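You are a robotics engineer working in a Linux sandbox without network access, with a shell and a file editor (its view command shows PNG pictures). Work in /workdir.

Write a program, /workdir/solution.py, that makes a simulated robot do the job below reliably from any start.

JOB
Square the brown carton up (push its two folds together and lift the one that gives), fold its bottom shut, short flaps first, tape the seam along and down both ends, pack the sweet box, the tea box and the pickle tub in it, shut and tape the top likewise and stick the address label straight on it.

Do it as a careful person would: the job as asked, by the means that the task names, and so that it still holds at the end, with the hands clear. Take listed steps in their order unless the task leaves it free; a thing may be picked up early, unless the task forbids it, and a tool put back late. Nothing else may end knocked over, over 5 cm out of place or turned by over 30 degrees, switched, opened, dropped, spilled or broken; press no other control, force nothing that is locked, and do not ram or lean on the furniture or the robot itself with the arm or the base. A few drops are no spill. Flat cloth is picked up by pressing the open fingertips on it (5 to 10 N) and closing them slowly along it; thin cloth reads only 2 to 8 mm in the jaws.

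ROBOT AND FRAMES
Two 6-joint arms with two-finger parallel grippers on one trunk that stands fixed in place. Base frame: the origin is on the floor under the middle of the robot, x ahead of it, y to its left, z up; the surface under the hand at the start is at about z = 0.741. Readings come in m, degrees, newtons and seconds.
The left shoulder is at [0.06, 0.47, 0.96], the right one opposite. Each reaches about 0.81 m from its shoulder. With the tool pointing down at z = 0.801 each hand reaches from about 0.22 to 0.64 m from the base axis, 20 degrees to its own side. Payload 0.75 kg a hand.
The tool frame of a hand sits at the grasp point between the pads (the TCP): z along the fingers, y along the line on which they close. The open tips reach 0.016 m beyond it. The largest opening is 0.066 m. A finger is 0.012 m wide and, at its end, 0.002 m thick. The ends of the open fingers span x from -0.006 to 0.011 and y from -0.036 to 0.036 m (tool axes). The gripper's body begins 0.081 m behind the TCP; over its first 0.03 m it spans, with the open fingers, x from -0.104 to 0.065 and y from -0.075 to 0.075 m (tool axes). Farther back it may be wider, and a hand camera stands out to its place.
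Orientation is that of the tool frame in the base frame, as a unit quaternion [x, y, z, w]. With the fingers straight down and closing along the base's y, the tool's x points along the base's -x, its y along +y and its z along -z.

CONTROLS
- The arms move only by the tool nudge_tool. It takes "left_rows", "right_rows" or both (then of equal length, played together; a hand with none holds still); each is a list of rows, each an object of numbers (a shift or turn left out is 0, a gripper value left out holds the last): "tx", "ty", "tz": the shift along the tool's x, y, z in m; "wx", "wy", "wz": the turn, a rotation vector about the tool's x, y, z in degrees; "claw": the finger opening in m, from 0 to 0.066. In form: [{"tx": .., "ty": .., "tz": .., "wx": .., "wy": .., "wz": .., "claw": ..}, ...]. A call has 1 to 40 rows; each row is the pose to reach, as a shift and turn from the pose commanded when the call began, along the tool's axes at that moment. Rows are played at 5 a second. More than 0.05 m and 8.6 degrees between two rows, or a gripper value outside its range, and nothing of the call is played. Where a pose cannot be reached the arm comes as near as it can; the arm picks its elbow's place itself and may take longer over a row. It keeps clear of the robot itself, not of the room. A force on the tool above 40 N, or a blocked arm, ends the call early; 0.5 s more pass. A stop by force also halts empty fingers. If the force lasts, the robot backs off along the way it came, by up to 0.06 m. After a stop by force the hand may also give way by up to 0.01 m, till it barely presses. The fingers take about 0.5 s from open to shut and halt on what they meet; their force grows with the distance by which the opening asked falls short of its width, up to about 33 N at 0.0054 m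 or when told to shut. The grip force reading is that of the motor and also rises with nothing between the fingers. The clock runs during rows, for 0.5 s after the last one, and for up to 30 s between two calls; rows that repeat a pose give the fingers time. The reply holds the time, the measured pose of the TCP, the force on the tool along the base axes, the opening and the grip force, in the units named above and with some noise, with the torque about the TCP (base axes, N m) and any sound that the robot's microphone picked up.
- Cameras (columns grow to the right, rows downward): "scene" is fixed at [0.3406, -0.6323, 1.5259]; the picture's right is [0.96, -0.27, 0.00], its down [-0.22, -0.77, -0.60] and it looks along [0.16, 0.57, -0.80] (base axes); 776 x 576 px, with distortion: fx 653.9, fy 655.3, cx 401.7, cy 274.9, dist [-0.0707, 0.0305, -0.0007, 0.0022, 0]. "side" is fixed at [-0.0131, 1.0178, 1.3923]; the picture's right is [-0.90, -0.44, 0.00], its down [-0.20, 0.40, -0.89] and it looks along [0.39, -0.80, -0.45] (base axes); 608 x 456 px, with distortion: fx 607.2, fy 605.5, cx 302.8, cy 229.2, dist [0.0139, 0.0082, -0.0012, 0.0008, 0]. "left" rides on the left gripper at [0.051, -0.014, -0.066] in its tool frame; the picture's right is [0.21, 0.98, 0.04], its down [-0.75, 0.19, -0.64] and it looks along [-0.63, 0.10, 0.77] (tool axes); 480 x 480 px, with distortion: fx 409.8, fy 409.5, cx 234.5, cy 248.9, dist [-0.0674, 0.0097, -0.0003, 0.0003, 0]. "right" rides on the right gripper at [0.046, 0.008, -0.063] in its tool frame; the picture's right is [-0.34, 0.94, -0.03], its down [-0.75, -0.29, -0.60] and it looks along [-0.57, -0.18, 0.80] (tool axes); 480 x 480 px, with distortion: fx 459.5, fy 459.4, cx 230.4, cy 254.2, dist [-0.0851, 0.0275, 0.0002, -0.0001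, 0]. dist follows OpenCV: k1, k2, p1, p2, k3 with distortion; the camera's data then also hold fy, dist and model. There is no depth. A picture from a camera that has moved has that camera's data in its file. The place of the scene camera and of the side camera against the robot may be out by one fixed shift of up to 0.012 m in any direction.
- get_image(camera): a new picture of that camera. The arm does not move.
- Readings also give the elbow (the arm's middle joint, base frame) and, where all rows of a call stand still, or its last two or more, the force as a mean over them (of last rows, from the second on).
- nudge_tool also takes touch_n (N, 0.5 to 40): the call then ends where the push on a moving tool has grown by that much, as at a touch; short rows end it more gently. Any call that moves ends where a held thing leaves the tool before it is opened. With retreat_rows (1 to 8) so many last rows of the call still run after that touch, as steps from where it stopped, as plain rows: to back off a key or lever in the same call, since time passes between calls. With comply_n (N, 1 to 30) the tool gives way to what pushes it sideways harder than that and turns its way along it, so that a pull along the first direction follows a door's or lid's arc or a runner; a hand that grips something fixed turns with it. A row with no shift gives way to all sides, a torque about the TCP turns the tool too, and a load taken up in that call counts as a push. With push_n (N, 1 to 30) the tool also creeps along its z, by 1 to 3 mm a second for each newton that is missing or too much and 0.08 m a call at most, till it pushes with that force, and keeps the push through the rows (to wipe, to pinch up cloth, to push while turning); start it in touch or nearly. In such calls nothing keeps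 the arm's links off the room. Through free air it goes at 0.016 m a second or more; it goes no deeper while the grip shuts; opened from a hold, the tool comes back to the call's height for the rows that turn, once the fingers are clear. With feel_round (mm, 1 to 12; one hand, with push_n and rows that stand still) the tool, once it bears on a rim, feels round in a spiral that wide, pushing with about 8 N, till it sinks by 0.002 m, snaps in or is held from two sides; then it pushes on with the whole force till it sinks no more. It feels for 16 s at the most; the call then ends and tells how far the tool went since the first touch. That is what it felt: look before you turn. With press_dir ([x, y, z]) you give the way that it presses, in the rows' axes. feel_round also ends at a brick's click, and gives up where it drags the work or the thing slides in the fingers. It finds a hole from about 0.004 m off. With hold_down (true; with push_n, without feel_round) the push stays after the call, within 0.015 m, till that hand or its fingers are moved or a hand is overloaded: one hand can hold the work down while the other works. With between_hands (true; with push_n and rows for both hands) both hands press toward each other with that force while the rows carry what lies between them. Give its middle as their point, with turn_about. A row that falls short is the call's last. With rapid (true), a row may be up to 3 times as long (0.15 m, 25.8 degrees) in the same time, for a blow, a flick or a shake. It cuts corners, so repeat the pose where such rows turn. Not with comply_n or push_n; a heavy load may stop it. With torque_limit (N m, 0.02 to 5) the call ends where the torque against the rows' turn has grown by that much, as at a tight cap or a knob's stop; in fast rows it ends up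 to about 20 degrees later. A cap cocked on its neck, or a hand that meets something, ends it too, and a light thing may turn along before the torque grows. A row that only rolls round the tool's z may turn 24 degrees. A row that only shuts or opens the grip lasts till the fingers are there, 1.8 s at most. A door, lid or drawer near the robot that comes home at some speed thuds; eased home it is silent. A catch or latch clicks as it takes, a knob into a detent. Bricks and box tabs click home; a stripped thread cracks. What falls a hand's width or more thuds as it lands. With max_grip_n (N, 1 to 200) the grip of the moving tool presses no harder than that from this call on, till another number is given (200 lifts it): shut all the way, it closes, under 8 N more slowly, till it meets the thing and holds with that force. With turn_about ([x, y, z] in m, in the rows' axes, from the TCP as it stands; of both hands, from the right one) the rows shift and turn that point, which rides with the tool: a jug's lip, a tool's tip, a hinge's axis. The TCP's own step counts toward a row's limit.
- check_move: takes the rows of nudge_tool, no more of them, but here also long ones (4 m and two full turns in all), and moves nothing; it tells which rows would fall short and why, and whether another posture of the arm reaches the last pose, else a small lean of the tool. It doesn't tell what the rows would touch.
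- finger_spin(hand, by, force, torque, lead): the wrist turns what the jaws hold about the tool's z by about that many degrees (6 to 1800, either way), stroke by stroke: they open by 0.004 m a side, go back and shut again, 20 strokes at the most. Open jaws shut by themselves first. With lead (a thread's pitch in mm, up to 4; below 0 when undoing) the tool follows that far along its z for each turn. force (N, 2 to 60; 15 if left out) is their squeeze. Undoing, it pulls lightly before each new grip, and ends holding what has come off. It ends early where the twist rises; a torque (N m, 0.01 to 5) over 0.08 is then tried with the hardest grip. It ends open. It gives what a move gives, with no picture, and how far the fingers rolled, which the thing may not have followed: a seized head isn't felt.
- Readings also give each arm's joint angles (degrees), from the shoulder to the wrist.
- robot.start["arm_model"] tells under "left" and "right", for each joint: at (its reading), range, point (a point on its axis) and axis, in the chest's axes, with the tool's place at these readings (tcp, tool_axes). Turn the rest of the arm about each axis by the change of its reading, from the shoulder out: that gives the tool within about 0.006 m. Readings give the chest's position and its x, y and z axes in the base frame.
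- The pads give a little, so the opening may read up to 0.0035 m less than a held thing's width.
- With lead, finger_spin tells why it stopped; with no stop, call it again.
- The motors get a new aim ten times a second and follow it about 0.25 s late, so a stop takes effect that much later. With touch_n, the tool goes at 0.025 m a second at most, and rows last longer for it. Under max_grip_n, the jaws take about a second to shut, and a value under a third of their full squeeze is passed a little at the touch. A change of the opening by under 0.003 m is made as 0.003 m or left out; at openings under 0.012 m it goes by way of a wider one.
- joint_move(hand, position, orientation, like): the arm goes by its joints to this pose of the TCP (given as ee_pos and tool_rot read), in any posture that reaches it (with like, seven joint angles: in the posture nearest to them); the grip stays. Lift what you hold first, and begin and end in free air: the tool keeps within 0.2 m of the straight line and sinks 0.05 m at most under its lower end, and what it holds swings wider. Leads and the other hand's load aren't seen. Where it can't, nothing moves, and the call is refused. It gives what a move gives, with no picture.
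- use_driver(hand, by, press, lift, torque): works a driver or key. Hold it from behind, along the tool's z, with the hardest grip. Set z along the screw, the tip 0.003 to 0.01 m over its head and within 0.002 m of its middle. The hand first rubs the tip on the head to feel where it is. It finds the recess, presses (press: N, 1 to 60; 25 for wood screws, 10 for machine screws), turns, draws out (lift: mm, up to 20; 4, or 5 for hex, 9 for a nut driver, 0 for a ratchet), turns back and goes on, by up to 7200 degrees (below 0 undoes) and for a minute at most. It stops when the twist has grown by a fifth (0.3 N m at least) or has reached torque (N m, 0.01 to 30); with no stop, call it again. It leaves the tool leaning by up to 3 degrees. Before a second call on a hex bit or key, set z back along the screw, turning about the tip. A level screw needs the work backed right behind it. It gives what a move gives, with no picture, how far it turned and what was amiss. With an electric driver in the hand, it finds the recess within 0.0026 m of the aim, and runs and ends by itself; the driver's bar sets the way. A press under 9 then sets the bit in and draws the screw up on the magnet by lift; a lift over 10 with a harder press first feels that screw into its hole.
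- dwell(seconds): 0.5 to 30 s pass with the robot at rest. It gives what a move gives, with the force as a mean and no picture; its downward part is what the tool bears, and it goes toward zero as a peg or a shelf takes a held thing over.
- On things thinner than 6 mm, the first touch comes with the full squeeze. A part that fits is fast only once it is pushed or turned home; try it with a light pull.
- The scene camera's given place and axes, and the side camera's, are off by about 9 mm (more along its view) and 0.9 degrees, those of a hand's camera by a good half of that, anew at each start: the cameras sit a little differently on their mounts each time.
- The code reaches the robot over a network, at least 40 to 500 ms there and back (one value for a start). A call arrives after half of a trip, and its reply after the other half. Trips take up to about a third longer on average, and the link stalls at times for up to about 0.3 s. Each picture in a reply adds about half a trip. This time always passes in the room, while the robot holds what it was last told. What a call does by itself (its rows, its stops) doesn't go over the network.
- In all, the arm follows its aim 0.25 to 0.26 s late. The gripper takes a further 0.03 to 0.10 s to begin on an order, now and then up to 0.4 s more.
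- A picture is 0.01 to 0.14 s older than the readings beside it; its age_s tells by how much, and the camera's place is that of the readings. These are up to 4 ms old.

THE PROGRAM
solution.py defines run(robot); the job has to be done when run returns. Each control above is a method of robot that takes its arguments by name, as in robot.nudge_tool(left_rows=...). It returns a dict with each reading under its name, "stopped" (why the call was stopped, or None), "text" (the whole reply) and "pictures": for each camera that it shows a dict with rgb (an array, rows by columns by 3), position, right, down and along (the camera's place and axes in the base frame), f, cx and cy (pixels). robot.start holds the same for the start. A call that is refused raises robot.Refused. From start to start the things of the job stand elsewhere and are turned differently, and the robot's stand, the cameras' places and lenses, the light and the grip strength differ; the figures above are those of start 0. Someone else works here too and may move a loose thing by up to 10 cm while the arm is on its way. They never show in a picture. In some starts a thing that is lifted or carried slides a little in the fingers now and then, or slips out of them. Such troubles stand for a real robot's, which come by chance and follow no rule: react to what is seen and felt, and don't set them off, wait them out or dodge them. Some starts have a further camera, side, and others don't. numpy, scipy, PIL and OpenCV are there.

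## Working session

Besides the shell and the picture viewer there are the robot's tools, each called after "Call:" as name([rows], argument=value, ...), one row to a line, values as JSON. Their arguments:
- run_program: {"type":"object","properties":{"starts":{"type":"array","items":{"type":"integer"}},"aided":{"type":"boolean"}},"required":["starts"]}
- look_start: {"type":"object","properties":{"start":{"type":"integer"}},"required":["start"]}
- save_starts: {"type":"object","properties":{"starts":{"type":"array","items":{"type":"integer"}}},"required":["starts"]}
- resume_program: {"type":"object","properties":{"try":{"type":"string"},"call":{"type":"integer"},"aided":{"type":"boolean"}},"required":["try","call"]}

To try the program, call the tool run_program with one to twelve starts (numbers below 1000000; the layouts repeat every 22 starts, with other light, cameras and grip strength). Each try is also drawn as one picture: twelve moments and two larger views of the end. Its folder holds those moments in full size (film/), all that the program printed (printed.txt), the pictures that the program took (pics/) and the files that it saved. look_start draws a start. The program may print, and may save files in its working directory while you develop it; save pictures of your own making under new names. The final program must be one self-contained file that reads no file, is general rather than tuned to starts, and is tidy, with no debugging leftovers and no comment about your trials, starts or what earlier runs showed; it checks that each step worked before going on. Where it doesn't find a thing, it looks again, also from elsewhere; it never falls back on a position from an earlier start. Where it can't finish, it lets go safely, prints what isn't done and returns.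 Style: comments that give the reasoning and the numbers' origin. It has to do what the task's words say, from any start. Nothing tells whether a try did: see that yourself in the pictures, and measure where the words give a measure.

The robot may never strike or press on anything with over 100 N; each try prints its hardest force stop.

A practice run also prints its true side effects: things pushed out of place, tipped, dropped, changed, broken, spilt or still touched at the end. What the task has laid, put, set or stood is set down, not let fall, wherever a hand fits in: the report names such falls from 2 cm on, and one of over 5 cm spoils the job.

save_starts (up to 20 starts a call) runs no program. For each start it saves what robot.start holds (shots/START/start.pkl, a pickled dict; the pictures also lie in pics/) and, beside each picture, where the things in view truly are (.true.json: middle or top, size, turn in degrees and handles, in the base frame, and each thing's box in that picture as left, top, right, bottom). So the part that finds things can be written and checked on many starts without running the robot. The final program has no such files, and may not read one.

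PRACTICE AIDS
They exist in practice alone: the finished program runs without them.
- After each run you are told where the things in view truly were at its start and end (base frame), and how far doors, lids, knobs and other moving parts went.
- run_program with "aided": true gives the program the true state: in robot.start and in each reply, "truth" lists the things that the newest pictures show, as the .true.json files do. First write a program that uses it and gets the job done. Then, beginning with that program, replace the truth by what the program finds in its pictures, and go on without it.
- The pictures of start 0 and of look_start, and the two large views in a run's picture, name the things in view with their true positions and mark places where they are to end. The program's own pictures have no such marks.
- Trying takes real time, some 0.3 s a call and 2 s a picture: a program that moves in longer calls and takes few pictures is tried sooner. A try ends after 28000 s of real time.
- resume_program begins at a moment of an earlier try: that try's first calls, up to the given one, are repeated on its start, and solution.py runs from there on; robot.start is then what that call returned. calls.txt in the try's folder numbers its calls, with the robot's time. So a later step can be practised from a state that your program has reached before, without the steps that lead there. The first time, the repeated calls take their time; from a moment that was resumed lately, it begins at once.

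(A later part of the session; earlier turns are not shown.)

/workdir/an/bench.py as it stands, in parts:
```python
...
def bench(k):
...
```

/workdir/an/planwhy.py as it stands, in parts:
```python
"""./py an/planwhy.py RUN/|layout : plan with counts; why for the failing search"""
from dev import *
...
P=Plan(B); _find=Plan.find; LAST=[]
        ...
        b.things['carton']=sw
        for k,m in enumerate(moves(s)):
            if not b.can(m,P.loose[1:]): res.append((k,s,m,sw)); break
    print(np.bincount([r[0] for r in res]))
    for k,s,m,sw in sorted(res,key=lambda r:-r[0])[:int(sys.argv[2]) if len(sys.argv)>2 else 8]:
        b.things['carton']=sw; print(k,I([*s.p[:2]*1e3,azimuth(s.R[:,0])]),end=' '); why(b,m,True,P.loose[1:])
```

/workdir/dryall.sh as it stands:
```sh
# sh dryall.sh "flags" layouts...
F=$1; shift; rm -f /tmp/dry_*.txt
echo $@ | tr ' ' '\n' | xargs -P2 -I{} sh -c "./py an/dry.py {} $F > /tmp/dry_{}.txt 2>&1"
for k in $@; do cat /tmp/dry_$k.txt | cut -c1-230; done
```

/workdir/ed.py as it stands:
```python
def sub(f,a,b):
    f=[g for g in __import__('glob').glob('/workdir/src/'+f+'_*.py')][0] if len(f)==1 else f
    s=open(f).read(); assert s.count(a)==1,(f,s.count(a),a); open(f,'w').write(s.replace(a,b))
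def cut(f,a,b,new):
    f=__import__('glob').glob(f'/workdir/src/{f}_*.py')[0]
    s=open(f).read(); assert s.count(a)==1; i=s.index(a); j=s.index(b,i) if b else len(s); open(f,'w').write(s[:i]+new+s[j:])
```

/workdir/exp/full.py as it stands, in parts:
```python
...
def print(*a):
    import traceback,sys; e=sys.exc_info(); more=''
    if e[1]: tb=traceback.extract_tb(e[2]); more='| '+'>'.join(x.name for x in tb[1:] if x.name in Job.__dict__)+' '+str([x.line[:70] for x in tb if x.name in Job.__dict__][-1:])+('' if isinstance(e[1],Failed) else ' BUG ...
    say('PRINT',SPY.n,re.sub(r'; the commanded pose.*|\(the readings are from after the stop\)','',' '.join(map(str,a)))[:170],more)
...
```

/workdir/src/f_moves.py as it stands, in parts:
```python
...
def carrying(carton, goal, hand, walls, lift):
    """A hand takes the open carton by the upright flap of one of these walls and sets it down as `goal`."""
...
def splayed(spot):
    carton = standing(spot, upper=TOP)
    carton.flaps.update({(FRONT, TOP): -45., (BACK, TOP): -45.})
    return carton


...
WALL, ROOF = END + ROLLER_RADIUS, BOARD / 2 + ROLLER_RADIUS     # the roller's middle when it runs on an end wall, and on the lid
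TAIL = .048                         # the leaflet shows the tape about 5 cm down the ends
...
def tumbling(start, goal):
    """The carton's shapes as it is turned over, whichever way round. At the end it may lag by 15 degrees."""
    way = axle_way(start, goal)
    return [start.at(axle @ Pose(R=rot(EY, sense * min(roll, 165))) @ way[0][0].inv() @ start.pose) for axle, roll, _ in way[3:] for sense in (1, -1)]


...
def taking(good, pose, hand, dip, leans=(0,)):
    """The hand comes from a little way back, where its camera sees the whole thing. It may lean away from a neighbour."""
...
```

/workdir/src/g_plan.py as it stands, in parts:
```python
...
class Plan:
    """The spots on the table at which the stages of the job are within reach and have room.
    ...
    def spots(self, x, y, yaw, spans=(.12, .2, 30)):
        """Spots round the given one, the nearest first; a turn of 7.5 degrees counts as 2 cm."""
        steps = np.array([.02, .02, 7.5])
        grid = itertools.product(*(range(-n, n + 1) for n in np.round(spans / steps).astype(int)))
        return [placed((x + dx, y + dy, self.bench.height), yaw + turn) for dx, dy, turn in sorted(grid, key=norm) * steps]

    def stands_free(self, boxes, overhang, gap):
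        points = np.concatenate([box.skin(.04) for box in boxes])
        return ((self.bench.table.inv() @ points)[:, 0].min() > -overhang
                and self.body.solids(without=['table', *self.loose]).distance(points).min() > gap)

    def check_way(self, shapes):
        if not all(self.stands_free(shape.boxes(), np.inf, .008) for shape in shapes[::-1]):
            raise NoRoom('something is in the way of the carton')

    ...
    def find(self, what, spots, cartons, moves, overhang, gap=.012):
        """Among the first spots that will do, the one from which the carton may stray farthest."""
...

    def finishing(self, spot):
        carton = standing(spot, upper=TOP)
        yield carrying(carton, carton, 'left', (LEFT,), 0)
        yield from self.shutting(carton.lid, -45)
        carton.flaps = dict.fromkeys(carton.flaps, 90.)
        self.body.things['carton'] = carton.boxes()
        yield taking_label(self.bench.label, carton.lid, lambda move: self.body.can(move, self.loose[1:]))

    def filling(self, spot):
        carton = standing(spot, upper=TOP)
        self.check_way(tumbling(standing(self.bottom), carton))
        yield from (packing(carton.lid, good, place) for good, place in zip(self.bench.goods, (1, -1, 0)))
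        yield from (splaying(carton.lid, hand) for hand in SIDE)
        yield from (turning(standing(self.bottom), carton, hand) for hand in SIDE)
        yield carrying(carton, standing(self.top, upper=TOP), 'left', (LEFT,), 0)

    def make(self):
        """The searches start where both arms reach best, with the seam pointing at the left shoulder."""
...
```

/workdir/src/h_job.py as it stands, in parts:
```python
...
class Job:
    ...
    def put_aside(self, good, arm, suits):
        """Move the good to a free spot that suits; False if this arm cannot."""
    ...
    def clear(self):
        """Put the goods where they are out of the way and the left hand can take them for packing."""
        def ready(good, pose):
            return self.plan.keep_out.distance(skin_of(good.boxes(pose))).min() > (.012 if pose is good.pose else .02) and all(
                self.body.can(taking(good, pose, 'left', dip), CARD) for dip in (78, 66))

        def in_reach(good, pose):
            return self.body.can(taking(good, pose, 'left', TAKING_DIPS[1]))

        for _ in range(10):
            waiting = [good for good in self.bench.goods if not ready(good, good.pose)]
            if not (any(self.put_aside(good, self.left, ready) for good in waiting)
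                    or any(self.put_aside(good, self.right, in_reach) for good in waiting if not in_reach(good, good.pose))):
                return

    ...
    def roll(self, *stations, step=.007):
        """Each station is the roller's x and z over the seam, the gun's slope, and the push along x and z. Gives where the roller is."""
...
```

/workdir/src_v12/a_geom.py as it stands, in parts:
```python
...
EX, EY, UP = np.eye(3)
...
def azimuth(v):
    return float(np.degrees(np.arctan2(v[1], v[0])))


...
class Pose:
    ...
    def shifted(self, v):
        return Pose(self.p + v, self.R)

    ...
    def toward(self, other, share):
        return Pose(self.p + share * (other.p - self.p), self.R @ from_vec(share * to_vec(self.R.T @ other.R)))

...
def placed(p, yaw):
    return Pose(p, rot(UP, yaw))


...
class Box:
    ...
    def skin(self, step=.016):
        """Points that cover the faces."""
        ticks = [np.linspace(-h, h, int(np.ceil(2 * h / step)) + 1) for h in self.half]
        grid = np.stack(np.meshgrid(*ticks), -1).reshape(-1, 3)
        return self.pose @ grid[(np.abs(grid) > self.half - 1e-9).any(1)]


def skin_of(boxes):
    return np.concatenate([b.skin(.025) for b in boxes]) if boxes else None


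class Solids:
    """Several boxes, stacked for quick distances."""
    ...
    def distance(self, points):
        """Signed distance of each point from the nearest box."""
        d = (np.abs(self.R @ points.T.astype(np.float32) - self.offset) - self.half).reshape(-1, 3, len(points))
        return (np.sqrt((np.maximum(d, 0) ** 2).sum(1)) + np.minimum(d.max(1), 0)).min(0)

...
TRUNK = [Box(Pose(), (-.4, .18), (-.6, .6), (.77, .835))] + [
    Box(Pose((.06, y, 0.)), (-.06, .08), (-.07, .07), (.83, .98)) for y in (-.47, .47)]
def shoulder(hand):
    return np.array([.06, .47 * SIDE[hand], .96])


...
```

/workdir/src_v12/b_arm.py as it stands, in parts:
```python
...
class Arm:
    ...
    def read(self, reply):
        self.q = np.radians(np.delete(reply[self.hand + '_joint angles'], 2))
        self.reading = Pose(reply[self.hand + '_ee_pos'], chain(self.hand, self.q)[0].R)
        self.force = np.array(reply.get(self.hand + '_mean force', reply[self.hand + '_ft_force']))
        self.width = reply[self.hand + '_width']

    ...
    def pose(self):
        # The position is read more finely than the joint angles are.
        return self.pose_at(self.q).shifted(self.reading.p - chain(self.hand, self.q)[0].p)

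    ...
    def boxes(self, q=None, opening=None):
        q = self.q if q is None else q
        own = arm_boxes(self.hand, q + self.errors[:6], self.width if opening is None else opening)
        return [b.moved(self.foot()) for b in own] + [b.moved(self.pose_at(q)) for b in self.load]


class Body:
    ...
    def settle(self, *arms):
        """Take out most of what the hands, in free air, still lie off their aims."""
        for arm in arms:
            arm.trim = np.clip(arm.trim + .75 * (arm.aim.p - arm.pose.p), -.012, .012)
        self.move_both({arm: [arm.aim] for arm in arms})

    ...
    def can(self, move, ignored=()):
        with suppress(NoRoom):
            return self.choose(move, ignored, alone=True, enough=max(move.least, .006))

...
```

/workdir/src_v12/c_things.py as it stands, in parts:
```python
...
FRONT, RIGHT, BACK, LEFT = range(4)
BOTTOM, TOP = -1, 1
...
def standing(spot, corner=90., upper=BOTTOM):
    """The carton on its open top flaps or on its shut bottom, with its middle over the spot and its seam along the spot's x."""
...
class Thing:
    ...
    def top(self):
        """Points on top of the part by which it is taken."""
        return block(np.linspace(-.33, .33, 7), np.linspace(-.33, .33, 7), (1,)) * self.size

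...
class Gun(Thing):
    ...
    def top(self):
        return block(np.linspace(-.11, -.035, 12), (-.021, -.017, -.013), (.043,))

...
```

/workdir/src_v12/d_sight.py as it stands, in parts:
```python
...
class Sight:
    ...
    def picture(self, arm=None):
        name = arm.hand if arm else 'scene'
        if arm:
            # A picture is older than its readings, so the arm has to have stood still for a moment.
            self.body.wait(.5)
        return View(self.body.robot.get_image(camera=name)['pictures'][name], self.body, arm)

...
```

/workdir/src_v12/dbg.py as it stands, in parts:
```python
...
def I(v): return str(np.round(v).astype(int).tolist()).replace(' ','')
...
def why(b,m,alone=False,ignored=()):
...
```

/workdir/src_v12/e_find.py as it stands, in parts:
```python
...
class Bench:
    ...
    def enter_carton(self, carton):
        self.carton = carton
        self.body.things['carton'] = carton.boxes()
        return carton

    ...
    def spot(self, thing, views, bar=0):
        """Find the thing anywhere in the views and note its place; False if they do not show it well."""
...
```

```bash
cd /workdir && cat > /tmp/e3.py <<'EOF'
s=open('an/planwhy.py').read()
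s=s.replace("""        for k,m in enumerate(moves(s)):
            if not b.can(m,P.loose[1:]): res.append((k,s,m,sw)); break
""","""        try:
            for k,m in enumerate(moves(s)):
                if not b.can(m,P.loose[1:]): res.append((k,s,m,sw)); break
        except NoRoom: blocked+=1
    print('way blocked',blocked)
""").replace("res=[]","res=[]; blocked=0")
open('an/planwhy.py','w').write(s)
EOF
python3 /tmp/e3.py; timeout 570 ./py an/planwhy.py 8 12 2>&1 | tail -22 | cut -c1-220
```

```text
table [272,246,-14]
shut the bottom [340,-40,-18] 4 1s
square the carton [360,-60,-65] 4 1s
open the carton [360,-120,-87] 1 19s
shut the top [340,-160,-55] 2 15s
there is no room on the table to fill the carton
way blocked 278
[195  33   0   0   0   0   5]
6 [360,20,-32] WHY right opt1 f1 gap -0.019 to trunk at 37/38 p=[297,-81,813]
6 [360,20,-25] WHY right opt4 f0 gap 0.002 to trunk at 36/37 p=[311,-89,813]
6 [360,40,-40] WHY right opt1 f1 gap -0.028 to trunk at 36/38 p=[300,-33,808]
6 [360,40,-32] WHY right opt1 f1 gap -0.019 to trunk at 37/38 p=[297,-61,813]
6 [360,40,-25] WHY right opt4 f0 gap 0.002 to trunk at 37/38 p=[311,-69,813]
1 [340,-80,-55] WHY left opt9 f1 reach 0/7 p=[334,-68,982] q=None
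1 [340,-80,-63] WHY left opt9 f1 reach 0/7 p=[336,-67,982] q=None
1 [340,-80,-48] WHY left opt9 f1 reach 0/7 p=[333,-69,982] q=None
1 [340,-80,-70] WHY left opt9 f1 reach 0/7 p=[338,-67,982] q=None
1 [340,-60,-55] WHY left opt9 f1 reach 0/7 p=[334,-48,982] q=None
1 [340,-60,-63] WHY left opt9 f1 reach 0/7 p=[336,-47,982] q=None
1 [340,-60,-70] WHY left opt9 f1 reach 0/7 p=[338,-47,982] q=None
```

```bash
cd /workdir && cat > an/fill8.py <<'EOF'
from dev import *
from an.bench import bench
b,B=bench(8); P=Plan(B); Z=B.height
S=lambda x,y,a:placed((x/1e3,y/1e3,Z),a)
P.bottom=S(340,-40,-18); P.top=S(340,-160,-55)
print('feeder',[I(x.skin(1)[:,:2].min(0)*1e3)+I(x.skin(1)[:,:2].max(0)*1e3) for x in b.things['address label']],'leaflet',I(b.things['leaflet'][0].pose.p*1e3))
def test(s,cartons,moves,overhang,gap):
    sw=[x for c in cartons(s) for x in c.boxes()]; print(I([*s.p[:2]*1e3,azimuth(s.R[:,0])]),end=' ')
    if not P.stands_free(sw,overhang,gap): print('not free'); return
    b.things['carton']=sw
    try:
        for k,m in enumerate(moves(s)):
            if not b.can(m,P.loose[1:]): print(k,end=' '); why(b,m,True,P.loose[1:]); return
    except NoRoom:
        sh=tumbling(standing(P.bottom),standing(s,upper=TOP))
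        print('blocked',min((Solids(v).distance(np.concatenate([x.skin(.04) for x in c.boxes()])).min().round(3),n,k//2) for k,c in enumerate(sh) for n,v in {**b.things,'trunk':TRUNK}.items() if n not in ['table',*P.loose])); return
    print('ok')
for s in ((340,-40,-18),(340,-40,-3),(360,-20,-10),(360,0,-18),(360,20,-18),(340,-60,5)): test(S(*s),lambda s:[splayed(s)],P.filling,.035,.008)
for s in ((340,-40,-18),(340,-80,-25),(340,-100,-32),(360,-120,-40),(340,-140,-40)): test(S(*s),lambda s:[standing(s,upper=TOP)],P.finishing,.02,.012)
EOF
./py an/fill8.py
```

```text
feeder ['[498,-140][632,-6]', '[478,-108][543,-26]'] leaflet [618,-416,836]
[340,-40,-18] blocked (np.float32(0.005), 'trunk', 13)
[340,-40,-3] ok
[360,-20,-10] blocked (np.float32(0.007), 'address label', 13)
[360,0,-18] blocked (np.float32(0.007), 'address label', 13)
[360,20,-18] ok
[340,-60,5] ok
[340,-40,-18] 3 WHY right opt5 f0 gap -0.030 to address label at 0/24 p=[531,-108,958]
[340,-80,-25] 3 WHY right opt8 f0 gap -0.010 to trunk at 22/23 p=[138,22,972]
[340,-100,-32] not free
[360,-120,-40] not free
[340,-140,-40] 7 WHY right opt3 f1 reach 6/13 p=[265,-177,909] q=[55,-10,147,-9,-5,-172]
```

```bash
cd /workdir && sed -n '/^def carrying/,/^def \|^# ---/p' src/f_moves.py | head -24; cat > /tmp/e4.py <<'EOF'
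from ed import sub, cut
sub('g', "self.spots(*self.top.p[:2], azimuth(self.top.R[:, 0]))", "self.spots(*self.top.p[:2], -25)")
sub('g', "        self.check_way(tumbling(standing(self.bottom), carton))\n",
 "        self.check_way([standing(spot.toward(self.top, t), upper=TOP) for t in (.25, .5, .75)] + tumbling(standing(self.bottom), carton))\n")
sub('f', "        (WALL + .02, -TAIL - .006, far), (WALL, -TAIL, far),", "        (WALL + .02, HOVER[1] + .01, 90), (WALL + .02, -TAIL - .006, far), (WALL, -TAIL, far),")
sub('f', "TAIL = .048 ", "HOVER = .075, ROOF + .016           # where it is held over the seam for the left hand's camera\nTAIL = .048 ")
sub('h', "    def begin_strip(self, far):", '''    def aim_gun(self):
        """The gun sits a little differently in the jaws each time. The left hand's camera looks along the seam and shows where the roller is."""
        self.roll((*HOVER, 90, 0, 0), step=.012)
        self.body.settle(self.right)
        self.bench.sight.picture(self.left)
        self.roll((WALL + .016, HOVER[1], 90, 0, 0), step=.012)

    def begin_strip(self, far):''')
sub('h', "            self.begin_strip(far)\n", "            self.aim_gun()\n            self.begin_strip(far)\n")
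sub('h', "        roll((WALL + .012, -TAIL - .004, far, 0, 0))\n", "        roll((WALL + .018, 0, far, 0, 0), (WALL + .018, -TAIL - .006, far, 0, 0), (WALL + .012, -TAIL - .004, far, 0, 0), step=.012)\n")
EOF
./py /tmp/e4.py; time sh dryall.sh "" 8 2 7 20 11 10
```

```text
def carrying(carton, goal, hand, walls, lift):
    """A hand takes the open carton by the upright flap of one of these walls and sets it down as `goal`."""
    options = []
    for (k, wall), roll, slant in itertools.product(enumerate(walls), (90, -90), (0, 20, -20, 35, -35)):
        flap = carton.flap(wall, carton.upper)
        take = Pose(flap @ [0, .058, 0], pointing(flap.R[:, 2], 90, roll) @ rot(EY, slant))
        leave = goal.pose @ carton.pose.inv() @ take
        options.append((k * .004 + abs(slant) * 2e-4,
                        [lifted(take, .045), take, lifted(take, lift), lifted(leave, lift), leave, lifted(leave, .045)]))
    return Move(hand, .03, options, CARD)


# ------------------------------------------------------------------------ folding flaps
8 OK bottom [340,-20,-25] bend [360,-60,-65] flat [360,-120,-87] top [340,-160,-55] fill [340,-40,5] | t=958 n=435 cpu=82
2 FAIL 1 planning where to work Failed('there is no room on the table to fill the carton') prepare ['self.plan.make()']
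7 OK bottom [380,-60,-25] bend [380,-120,-72] flat [420,-180,-72] top [400,-80,-25] fill [340,-60,-2] | t=964 n=443 cpu=71
20 OK bottom [340,-60,-18] bend [380,-60,-58] flat [420,-220,-72] top [380,-140,-25] fill [340,-60,-2] | t=875 n=393 cpu=131
11 OK bottom [360,-60,-25] bend [400,-60,-65] flat [420,-180,-72] top [380,-120,-32] fill [360,-40,5] | t=910 n=410 cpu=47
10 OK bottom [467,-80,-40] bend [447,-20,-65] flat [466,-194,-70] top [467,-80,-32] fill [427,40,-2] | t=897 n=408 cpu=86
real	4m9.970s
user	7m39.983s
sys	0m0.282s
```

```bash
cd /workdir && timeout 570 ./py an/planwhy.py 2 6 2>&1 | tail -16 | cut -c1-220
```

```text
table [211,312,7]
shut the bottom [400,-100,-25] 4 1s
square the carton [360,-60,-58] 4 1s
open the carton [400,-180,-64] 4 3s
shut the top [400,-100,-25] 4 3s
there is no room on the table to fill the carton
way blocked 55
[620   4]
1 [380,-80,-25] WHY left opt9 f1 reach 0/7 p=[370,-68,986] q=None
1 [360,-100,-10] WHY left opt9 f1 reach 0/7 p=[347,-91,986] q=None
1 [400,-60,-48] WHY left opt9 f1 reach 0/7 p=[395,-45,986] q=None
1 [340,-100,5] WHY left opt16 f1 gap -0.002 to carton at 6/7 p=[291,-111,795]
0 [400,-100,-25] WHY left opt17 f1 reach 6/7 p=[447,-118,793] q=[54,70,29,-167,-50,108]
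0 [400,-120,-25] WHY left opt9 f1 reach 0/7 p=[423,-112,983] q=None
```

```bash
cd /workdir && cat > /tmp/e5.py <<'EOF'
from ed import sub, cut
sub('g', "self.spots(*self.top.p[:2], -25)", "self.spots(*self.top.p[:2], -10)")
sub('f', "(WALL + .02, HOVER[1] + .01, 90), ", "(WALL + .016, HOVER[1] + .005, 84), ")
sub('h', "        self.roll((*HOVER, 90, 0, 0), step=.012)", "        self.roll((*HOVER, 88, 0, 0), step=.012)")
sub('h', "        self.roll((WALL + .016, HOVER[1], 90, 0, 0), step=.012)", "        self.roll((WALL + .016, HOVER[1], 85, 0, 0), step=.012)")
sub('h', "roll((WALL + .018, 0, far, 0, 0), (WALL + .018, -TAIL - .006, far, 0, 0),", "roll((WALL + .018, -TAIL - .006, far, 0, 0),")
sub('g', """        self.swept = []             # boxes that the hands and the carton will pass through
""", """        self.swept = []             # boxes that the hands and the carton will pass through
        self.offset = np.zeros(3)   # of the grid of spots, in its steps
""")
sub('g', "in sorted(grid, key=norm) * steps]", "in (sorted(grid, key=norm) + self.offset) * steps]")
sub('g', """    def make(self):
        \"\"\"The searches start where both arms reach best, with the seam pointing at the left shoulder.\"\"\"
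""", """    def make(self):
        \"\"\"A spot that suits one stage may leave no room for a later one. Then the next attempt starts from other spots.\"\"\"
        flat, self.swept = self.bench.carton, []
        try:
            self.find_spots()
        finally:
            self.bench.enter_carton(flat)
            self.offset = self.body.chance.uniform(-1.5, 1.5, 3)
        self.keep_out = Solids([b for b in self.swept if b.pose.p[2] - np.abs(b.pose.R[2]) @ b.half < self.bench.height + .07])

    def find_spots(self):
        \"\"\"The searches start where both arms reach best, with the seam pointing at the left shoulder.\"\"\"
""")
sub('g', """        bench.enter_carton(flat)
        self.keep_out = Solids([b for b in self.swept if b.pose.p[2] - np.abs(b.pose.R[2]) @ b.half < bench.height + .07])
""", "")
EOF
./py /tmp/e5.py; tail -5 src/g_plan.py; time sh dryall.sh "" 8 2 7 20 11 10
```

```text
                self.flat = self.find('open the carton', [flat.pose @ FLAT_MIDDLE] + self.spots(x + .04, -.16, -72),
                                      lambda s: [flat.at(pose) for pose in sliding(flat, s)[2:]], lambda s: self.opening(s, lifting), .07, .002)
                break
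        self.top = self.find('shut the top', self.spots(x, -.04, -25), lambda s: [standing(s, upper=TOP)], self.finishing, .02)
        self.fill = self.find('fill the carton', self.spots(*self.top.p[:2], -10), lambda s: [splayed(s)], self.filling, .035, .008)
8 OK bottom [340,-40,-18] bend [360,-60,-65] flat [360,-120,-87] top [340,-160,-55] fill [340,-40,5] | t=954 n=434 cpu=88
2 FAIL 1 planning where to work Failed('there is no room on the table to fill the carton') prepare ['self.plan.make()']
7 OK bottom [400,-60,-25] bend [380,-120,-72] flat [420,-180,-72] top [400,-80,-25] fill [340,-60,-2] | t=958 n=441 cpu=69
20 OK bottom [340,-60,-18] bend [380,-60,-58] flat [420,-220,-72] top [380,-140,-25] fill [340,-60,-2] | t=882 n=396 cpu=118
11 OK bottom [360,-60,-25] bend [400,-60,-65] flat [420,-180,-72] top [380,-120,-32] fill [360,-40,5] | t=914 n=412 cpu=37
10 OK bottom [467,-80,-32] bend [447,-20,-65] flat [466,-194,-70] top [467,-40,-32] fill [427,0,12] | t=896 n=409 cpu=49
real	3m27.270s
user	6m49.874s
sys	0m0.295s
```

```bash
cd /workdir && sed -e 's/bench(8)/bench(2)/; s/P.bottom=S(340,-40,-18); P.top=S(340,-160,-55)/P.bottom=S(400,-100,-25); P.top=S(400,-100,-25)/; /^for s in/d; s/sh=tumbling(/sh=[standing(s.toward(P.top,t),upper=TOP) for t in(.25,.25,.5,.5,.75,.75)]+tumbling(/' an/fill8.py > an/fill2.py; cat >> an/fill2.py <<'EOF'
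for s in ((340,-80,5),(340,-60,5),(340,-80,12),(340,-60,-2),(340,-40,5),(340,0,5),(340,-80,-2)): test(S(*s),lambda s:[splayed(s)],P.filling,.035,.008)
EOF
./py an/fill2.py
```

```text
feeder ['[489,-45][627,93]', '[470,-10][537,74]'] leaflet [842,-206,836]
[340,-80,5] blocked (np.float32(0.003), 'address label', 1)
[340,-60,5] blocked (np.float32(-0.001), 'address label', 1)
[340,-80,12] blocked (np.float32(0.002), 'address label', 1)
[340,-60,-2] not free
[340,-40,5] blocked (np.float32(0.0), 'address label', 1)
[340,0,5] blocked (np.float32(0.001), 'address label', 2)
[340,-80,-2] not free
```

```bash
cd /workdir && cat > /tmp/e6.py <<'EOF'
from ed import sub, cut
sub('g', "[standing(spot.toward(self.top, t), upper=TOP) for t in (.25, .5, .75)] + tumbling", "tumbling")
sub('g', "        yield carrying(carton, standing(self.top, upper=TOP), 'left', (LEFT,), 0)\n", "")
sub('g', "        yield carrying(carton, carton, 'left', (LEFT,), 0)\n", """        self.check_way([standing(self.fill.toward(spot, t), upper=TOP) for t in (.25, .5, .75)])
        yield carrying(standing(self.fill, upper=TOP), carton, 'left', (LEFT,), 0)
""")
s=open('src/g_plan.py').read()
a=s.index("        self.top = self.find(")
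s=s[:a]+"""        self.fill = self.find('fill the carton', self.spots(x - .02, -.02, -10), lambda s: [splayed(s)], self.filling, .035, .008)
        self.top = self.find('shut the top', self.spots(x, -.04, -25), lambda s: [standing(s, upper=TOP)], self.finishing, .02)
"""
a,b,c=s.index("    def finishing("),s.index("    def filling("),s.index("    def make(")
s=s[:a]+s[b:c]+s[a:b]+s[c:]
open('src/g_plan.py','w').write(s)
EOF
./py /tmp/e6.py; time sh dryall.sh "" 8 2 7 20 11 10
```

```text
WHY the left arm finds no room for its move
WHY left opt0 f0 gap -0.002 to carton at 1/4 p=[554,108,826]
8 FAIL 10 packing the sweet box NoRoom('the left arm finds no room for its move') pack>persist>put_in>take>approach ['way, = body.begin(move())']
2 OK bottom [400,-100,-25] bend [360,-60,-58] flat [400,-180,-64] fill [340,-40,5] top [380,-140,-18] | t=886 n=399 cpu=42
7 OK bottom [400,-60,-25] bend [380,-120,-72] flat [420,-180,-72] fill [340,-40,-2] top [400,-80,-25] | t=956 n=440 cpu=59
20 OK bottom [340,-60,-18] bend [380,-60,-58] flat [420,-220,-72] fill [340,-20,-2] top [360,-100,-32] | t=906 n=410 cpu=114
11 OK bottom [360,-60,-25] bend [400,-60,-65] flat [420,-180,-72] fill [380,-20,5] top [380,-120,-32] | t=912 n=411 cpu=31
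10 OK bottom [467,-80,-32] bend [447,-20,-65] flat [466,-194,-70] fill [427,0,12] top [467,-40,-32] | t=896 n=409 cpu=47
real	3m3.419s
user	6m0.446s
sys	0m0.249s
```

```bash
cd /workdir && cat > /tmp/e7.py <<'EOF'
from ed import sub, cut
cut('h', "        def ready(good, pose):", "        def in_reach(good, pose):", "")
sub('h', "if not ready(good, good.pose)]", "if not self.plan.at_hand(good, good.pose)]")
sub('h', "self.put_aside(good, self.left, ready)", "self.put_aside(good, self.left, self.plan.at_hand)")
s=open('src/g_plan.py').read()
s+='''
    def at_hand(self, good, pose):
        """Whether a good that lies so is out of the way, and the left hand can take it while the carton stands to be filled."""
        if self.keep_out.distance(skin_of(good.boxes(pose))).min() < (.012 if pose is good.pose else .02):
            return False
        self.body.things['carton'] = splayed(self.fill.shifted(.01 * EY)).boxes()
        handy = all(self.body.can(taking(good, pose, 'left', dip)) for dip in (78, 66))
        self.bench.enter_carton(self.bench.carton)
        return handy
'''
open('src/g_plan.py','w').write(s)
EOF
./py /tmp/e7.py
time sh dryall.sh "" 8 2 7 20 11 10 4 15
```

```text
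8 OK bottom [340,-40,-18] bend [360,-60,-65] flat [360,-120,-87] fill [360,40,-18] top [320,-160,-55] | t=945 n=430 cpu=80
2 OK bottom [400,-100,-25] bend [360,-60,-58] flat [400,-180,-64] fill [340,-40,5] top [380,-140,-18] | t=886 n=399 cpu=49
7 OK bottom [400,-60,-25] bend [380,-120,-72] flat [420,-180,-72] fill [340,-40,-2] top [400,-80,-25] | t=956 n=440 cpu=58
20 OK bottom [340,-60,-18] bend [380,-60,-58] flat [420,-220,-72] fill [340,-20,-2] top [360,-100,-32] | t=906 n=410 cpu=114
11 OK bottom [360,-60,-25] bend [400,-60,-65] flat [420,-180,-72] fill [380,-20,5] top [380,-120,-32] | t=933 n=424 cpu=30
10 OK bottom [467,-80,-32] bend [447,-20,-65] flat [466,-194,-70] fill [427,0,12] top [467,-40,-32] | t=896 n=409 cpu=47
4 OK bottom [440,-80,-32] bend [460,-60,-65] flat [480,-160,-72] fill [420,20,5] top [460,-40,-32] | t=909 n=412 cpu=22
15 OK bottom [400,-60,-25] bend [380,-100,-65] flat [420,-160,-57] fill [360,-20,-10] top [400,-40,-25] | t=901 n=408 cpu=58
real	4m13.538s
user	7m38.217s
sys	0m0.465s
```

```bash
cd /workdir && ls && wc -l src/*.py && cat mk.sh && cat dryall.sh && cat sm.sh
```

```text
__pycache__
an
crop.py
dev.py
dryall.sh
ed.py
exp
last.sh
lg.sh
mk.sh
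mock.py
mont.py
near.py
old
pics
py
res.py
runs
shots
sm.sh
solution.py
src
src_v11
src_v12
start0
tr.py
v
   304 src/a_geom.py
   332 src/b_arm.py
   122 src/bot1.py
   182 src/c_things.py
    16 src/cal0.py
   304 src/d_sight.py
   129 src/dbg.py
   322 src/e_find.py
   425 src/f_moves.py
   127 src/g_plan.py
   723 src/h_job.py
    43 src/kin.py
  3029 total
if [ $1 = full ]; then X=; else X=exp/$1.py; fi
cat src/[a-z]_*.py src/dbg.py exp/full.py $X > solution.py
[ -n "$4" ] && echo "PRE='''$4'''" >> solution.py
if [ -n "$2" ]; then D=$(ls -d runs/$2 2>/dev/null || ls -d runs/$2*); if [ -f $D/ck/$3.pkl ]; then cp $D/ck/$3.pkl resume.pkl; else cp $D/ck_$3.pkl resume.pkl && grep "CK $3 " $D/log.txt; fi; fi
python3 -m py_compile solution.py
# sh dryall.sh "flags" layouts...
F=$1; shift; rm -f /tmp/dry_*.txt
echo $@ | tr ' ' '\n' | xargs -P2 -I{} sh -c "./py an/dry.py {} $F > /tmp/dry_{}.txt 2>&1"
for k in $@; do cat /tmp/dry_$k.txt | cut -c1-230; done
# sh sm.sh RUN [n]: summary: notable lines + last n lines of failed starts
for d in $(ls -d runs/$1* | sort -V); do echo "# $d $(grep '^--' $d/log.txt | tail -1)"; grep "^PRINT\|^WHY\|^EXC\|snap, \|stopped\|thud\|crack\|False" $d/log.txt | sed 's/; the commanded pose.*//; s/(the readings are from after the stop)//' | cut -c1-${2:-230}; done
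```

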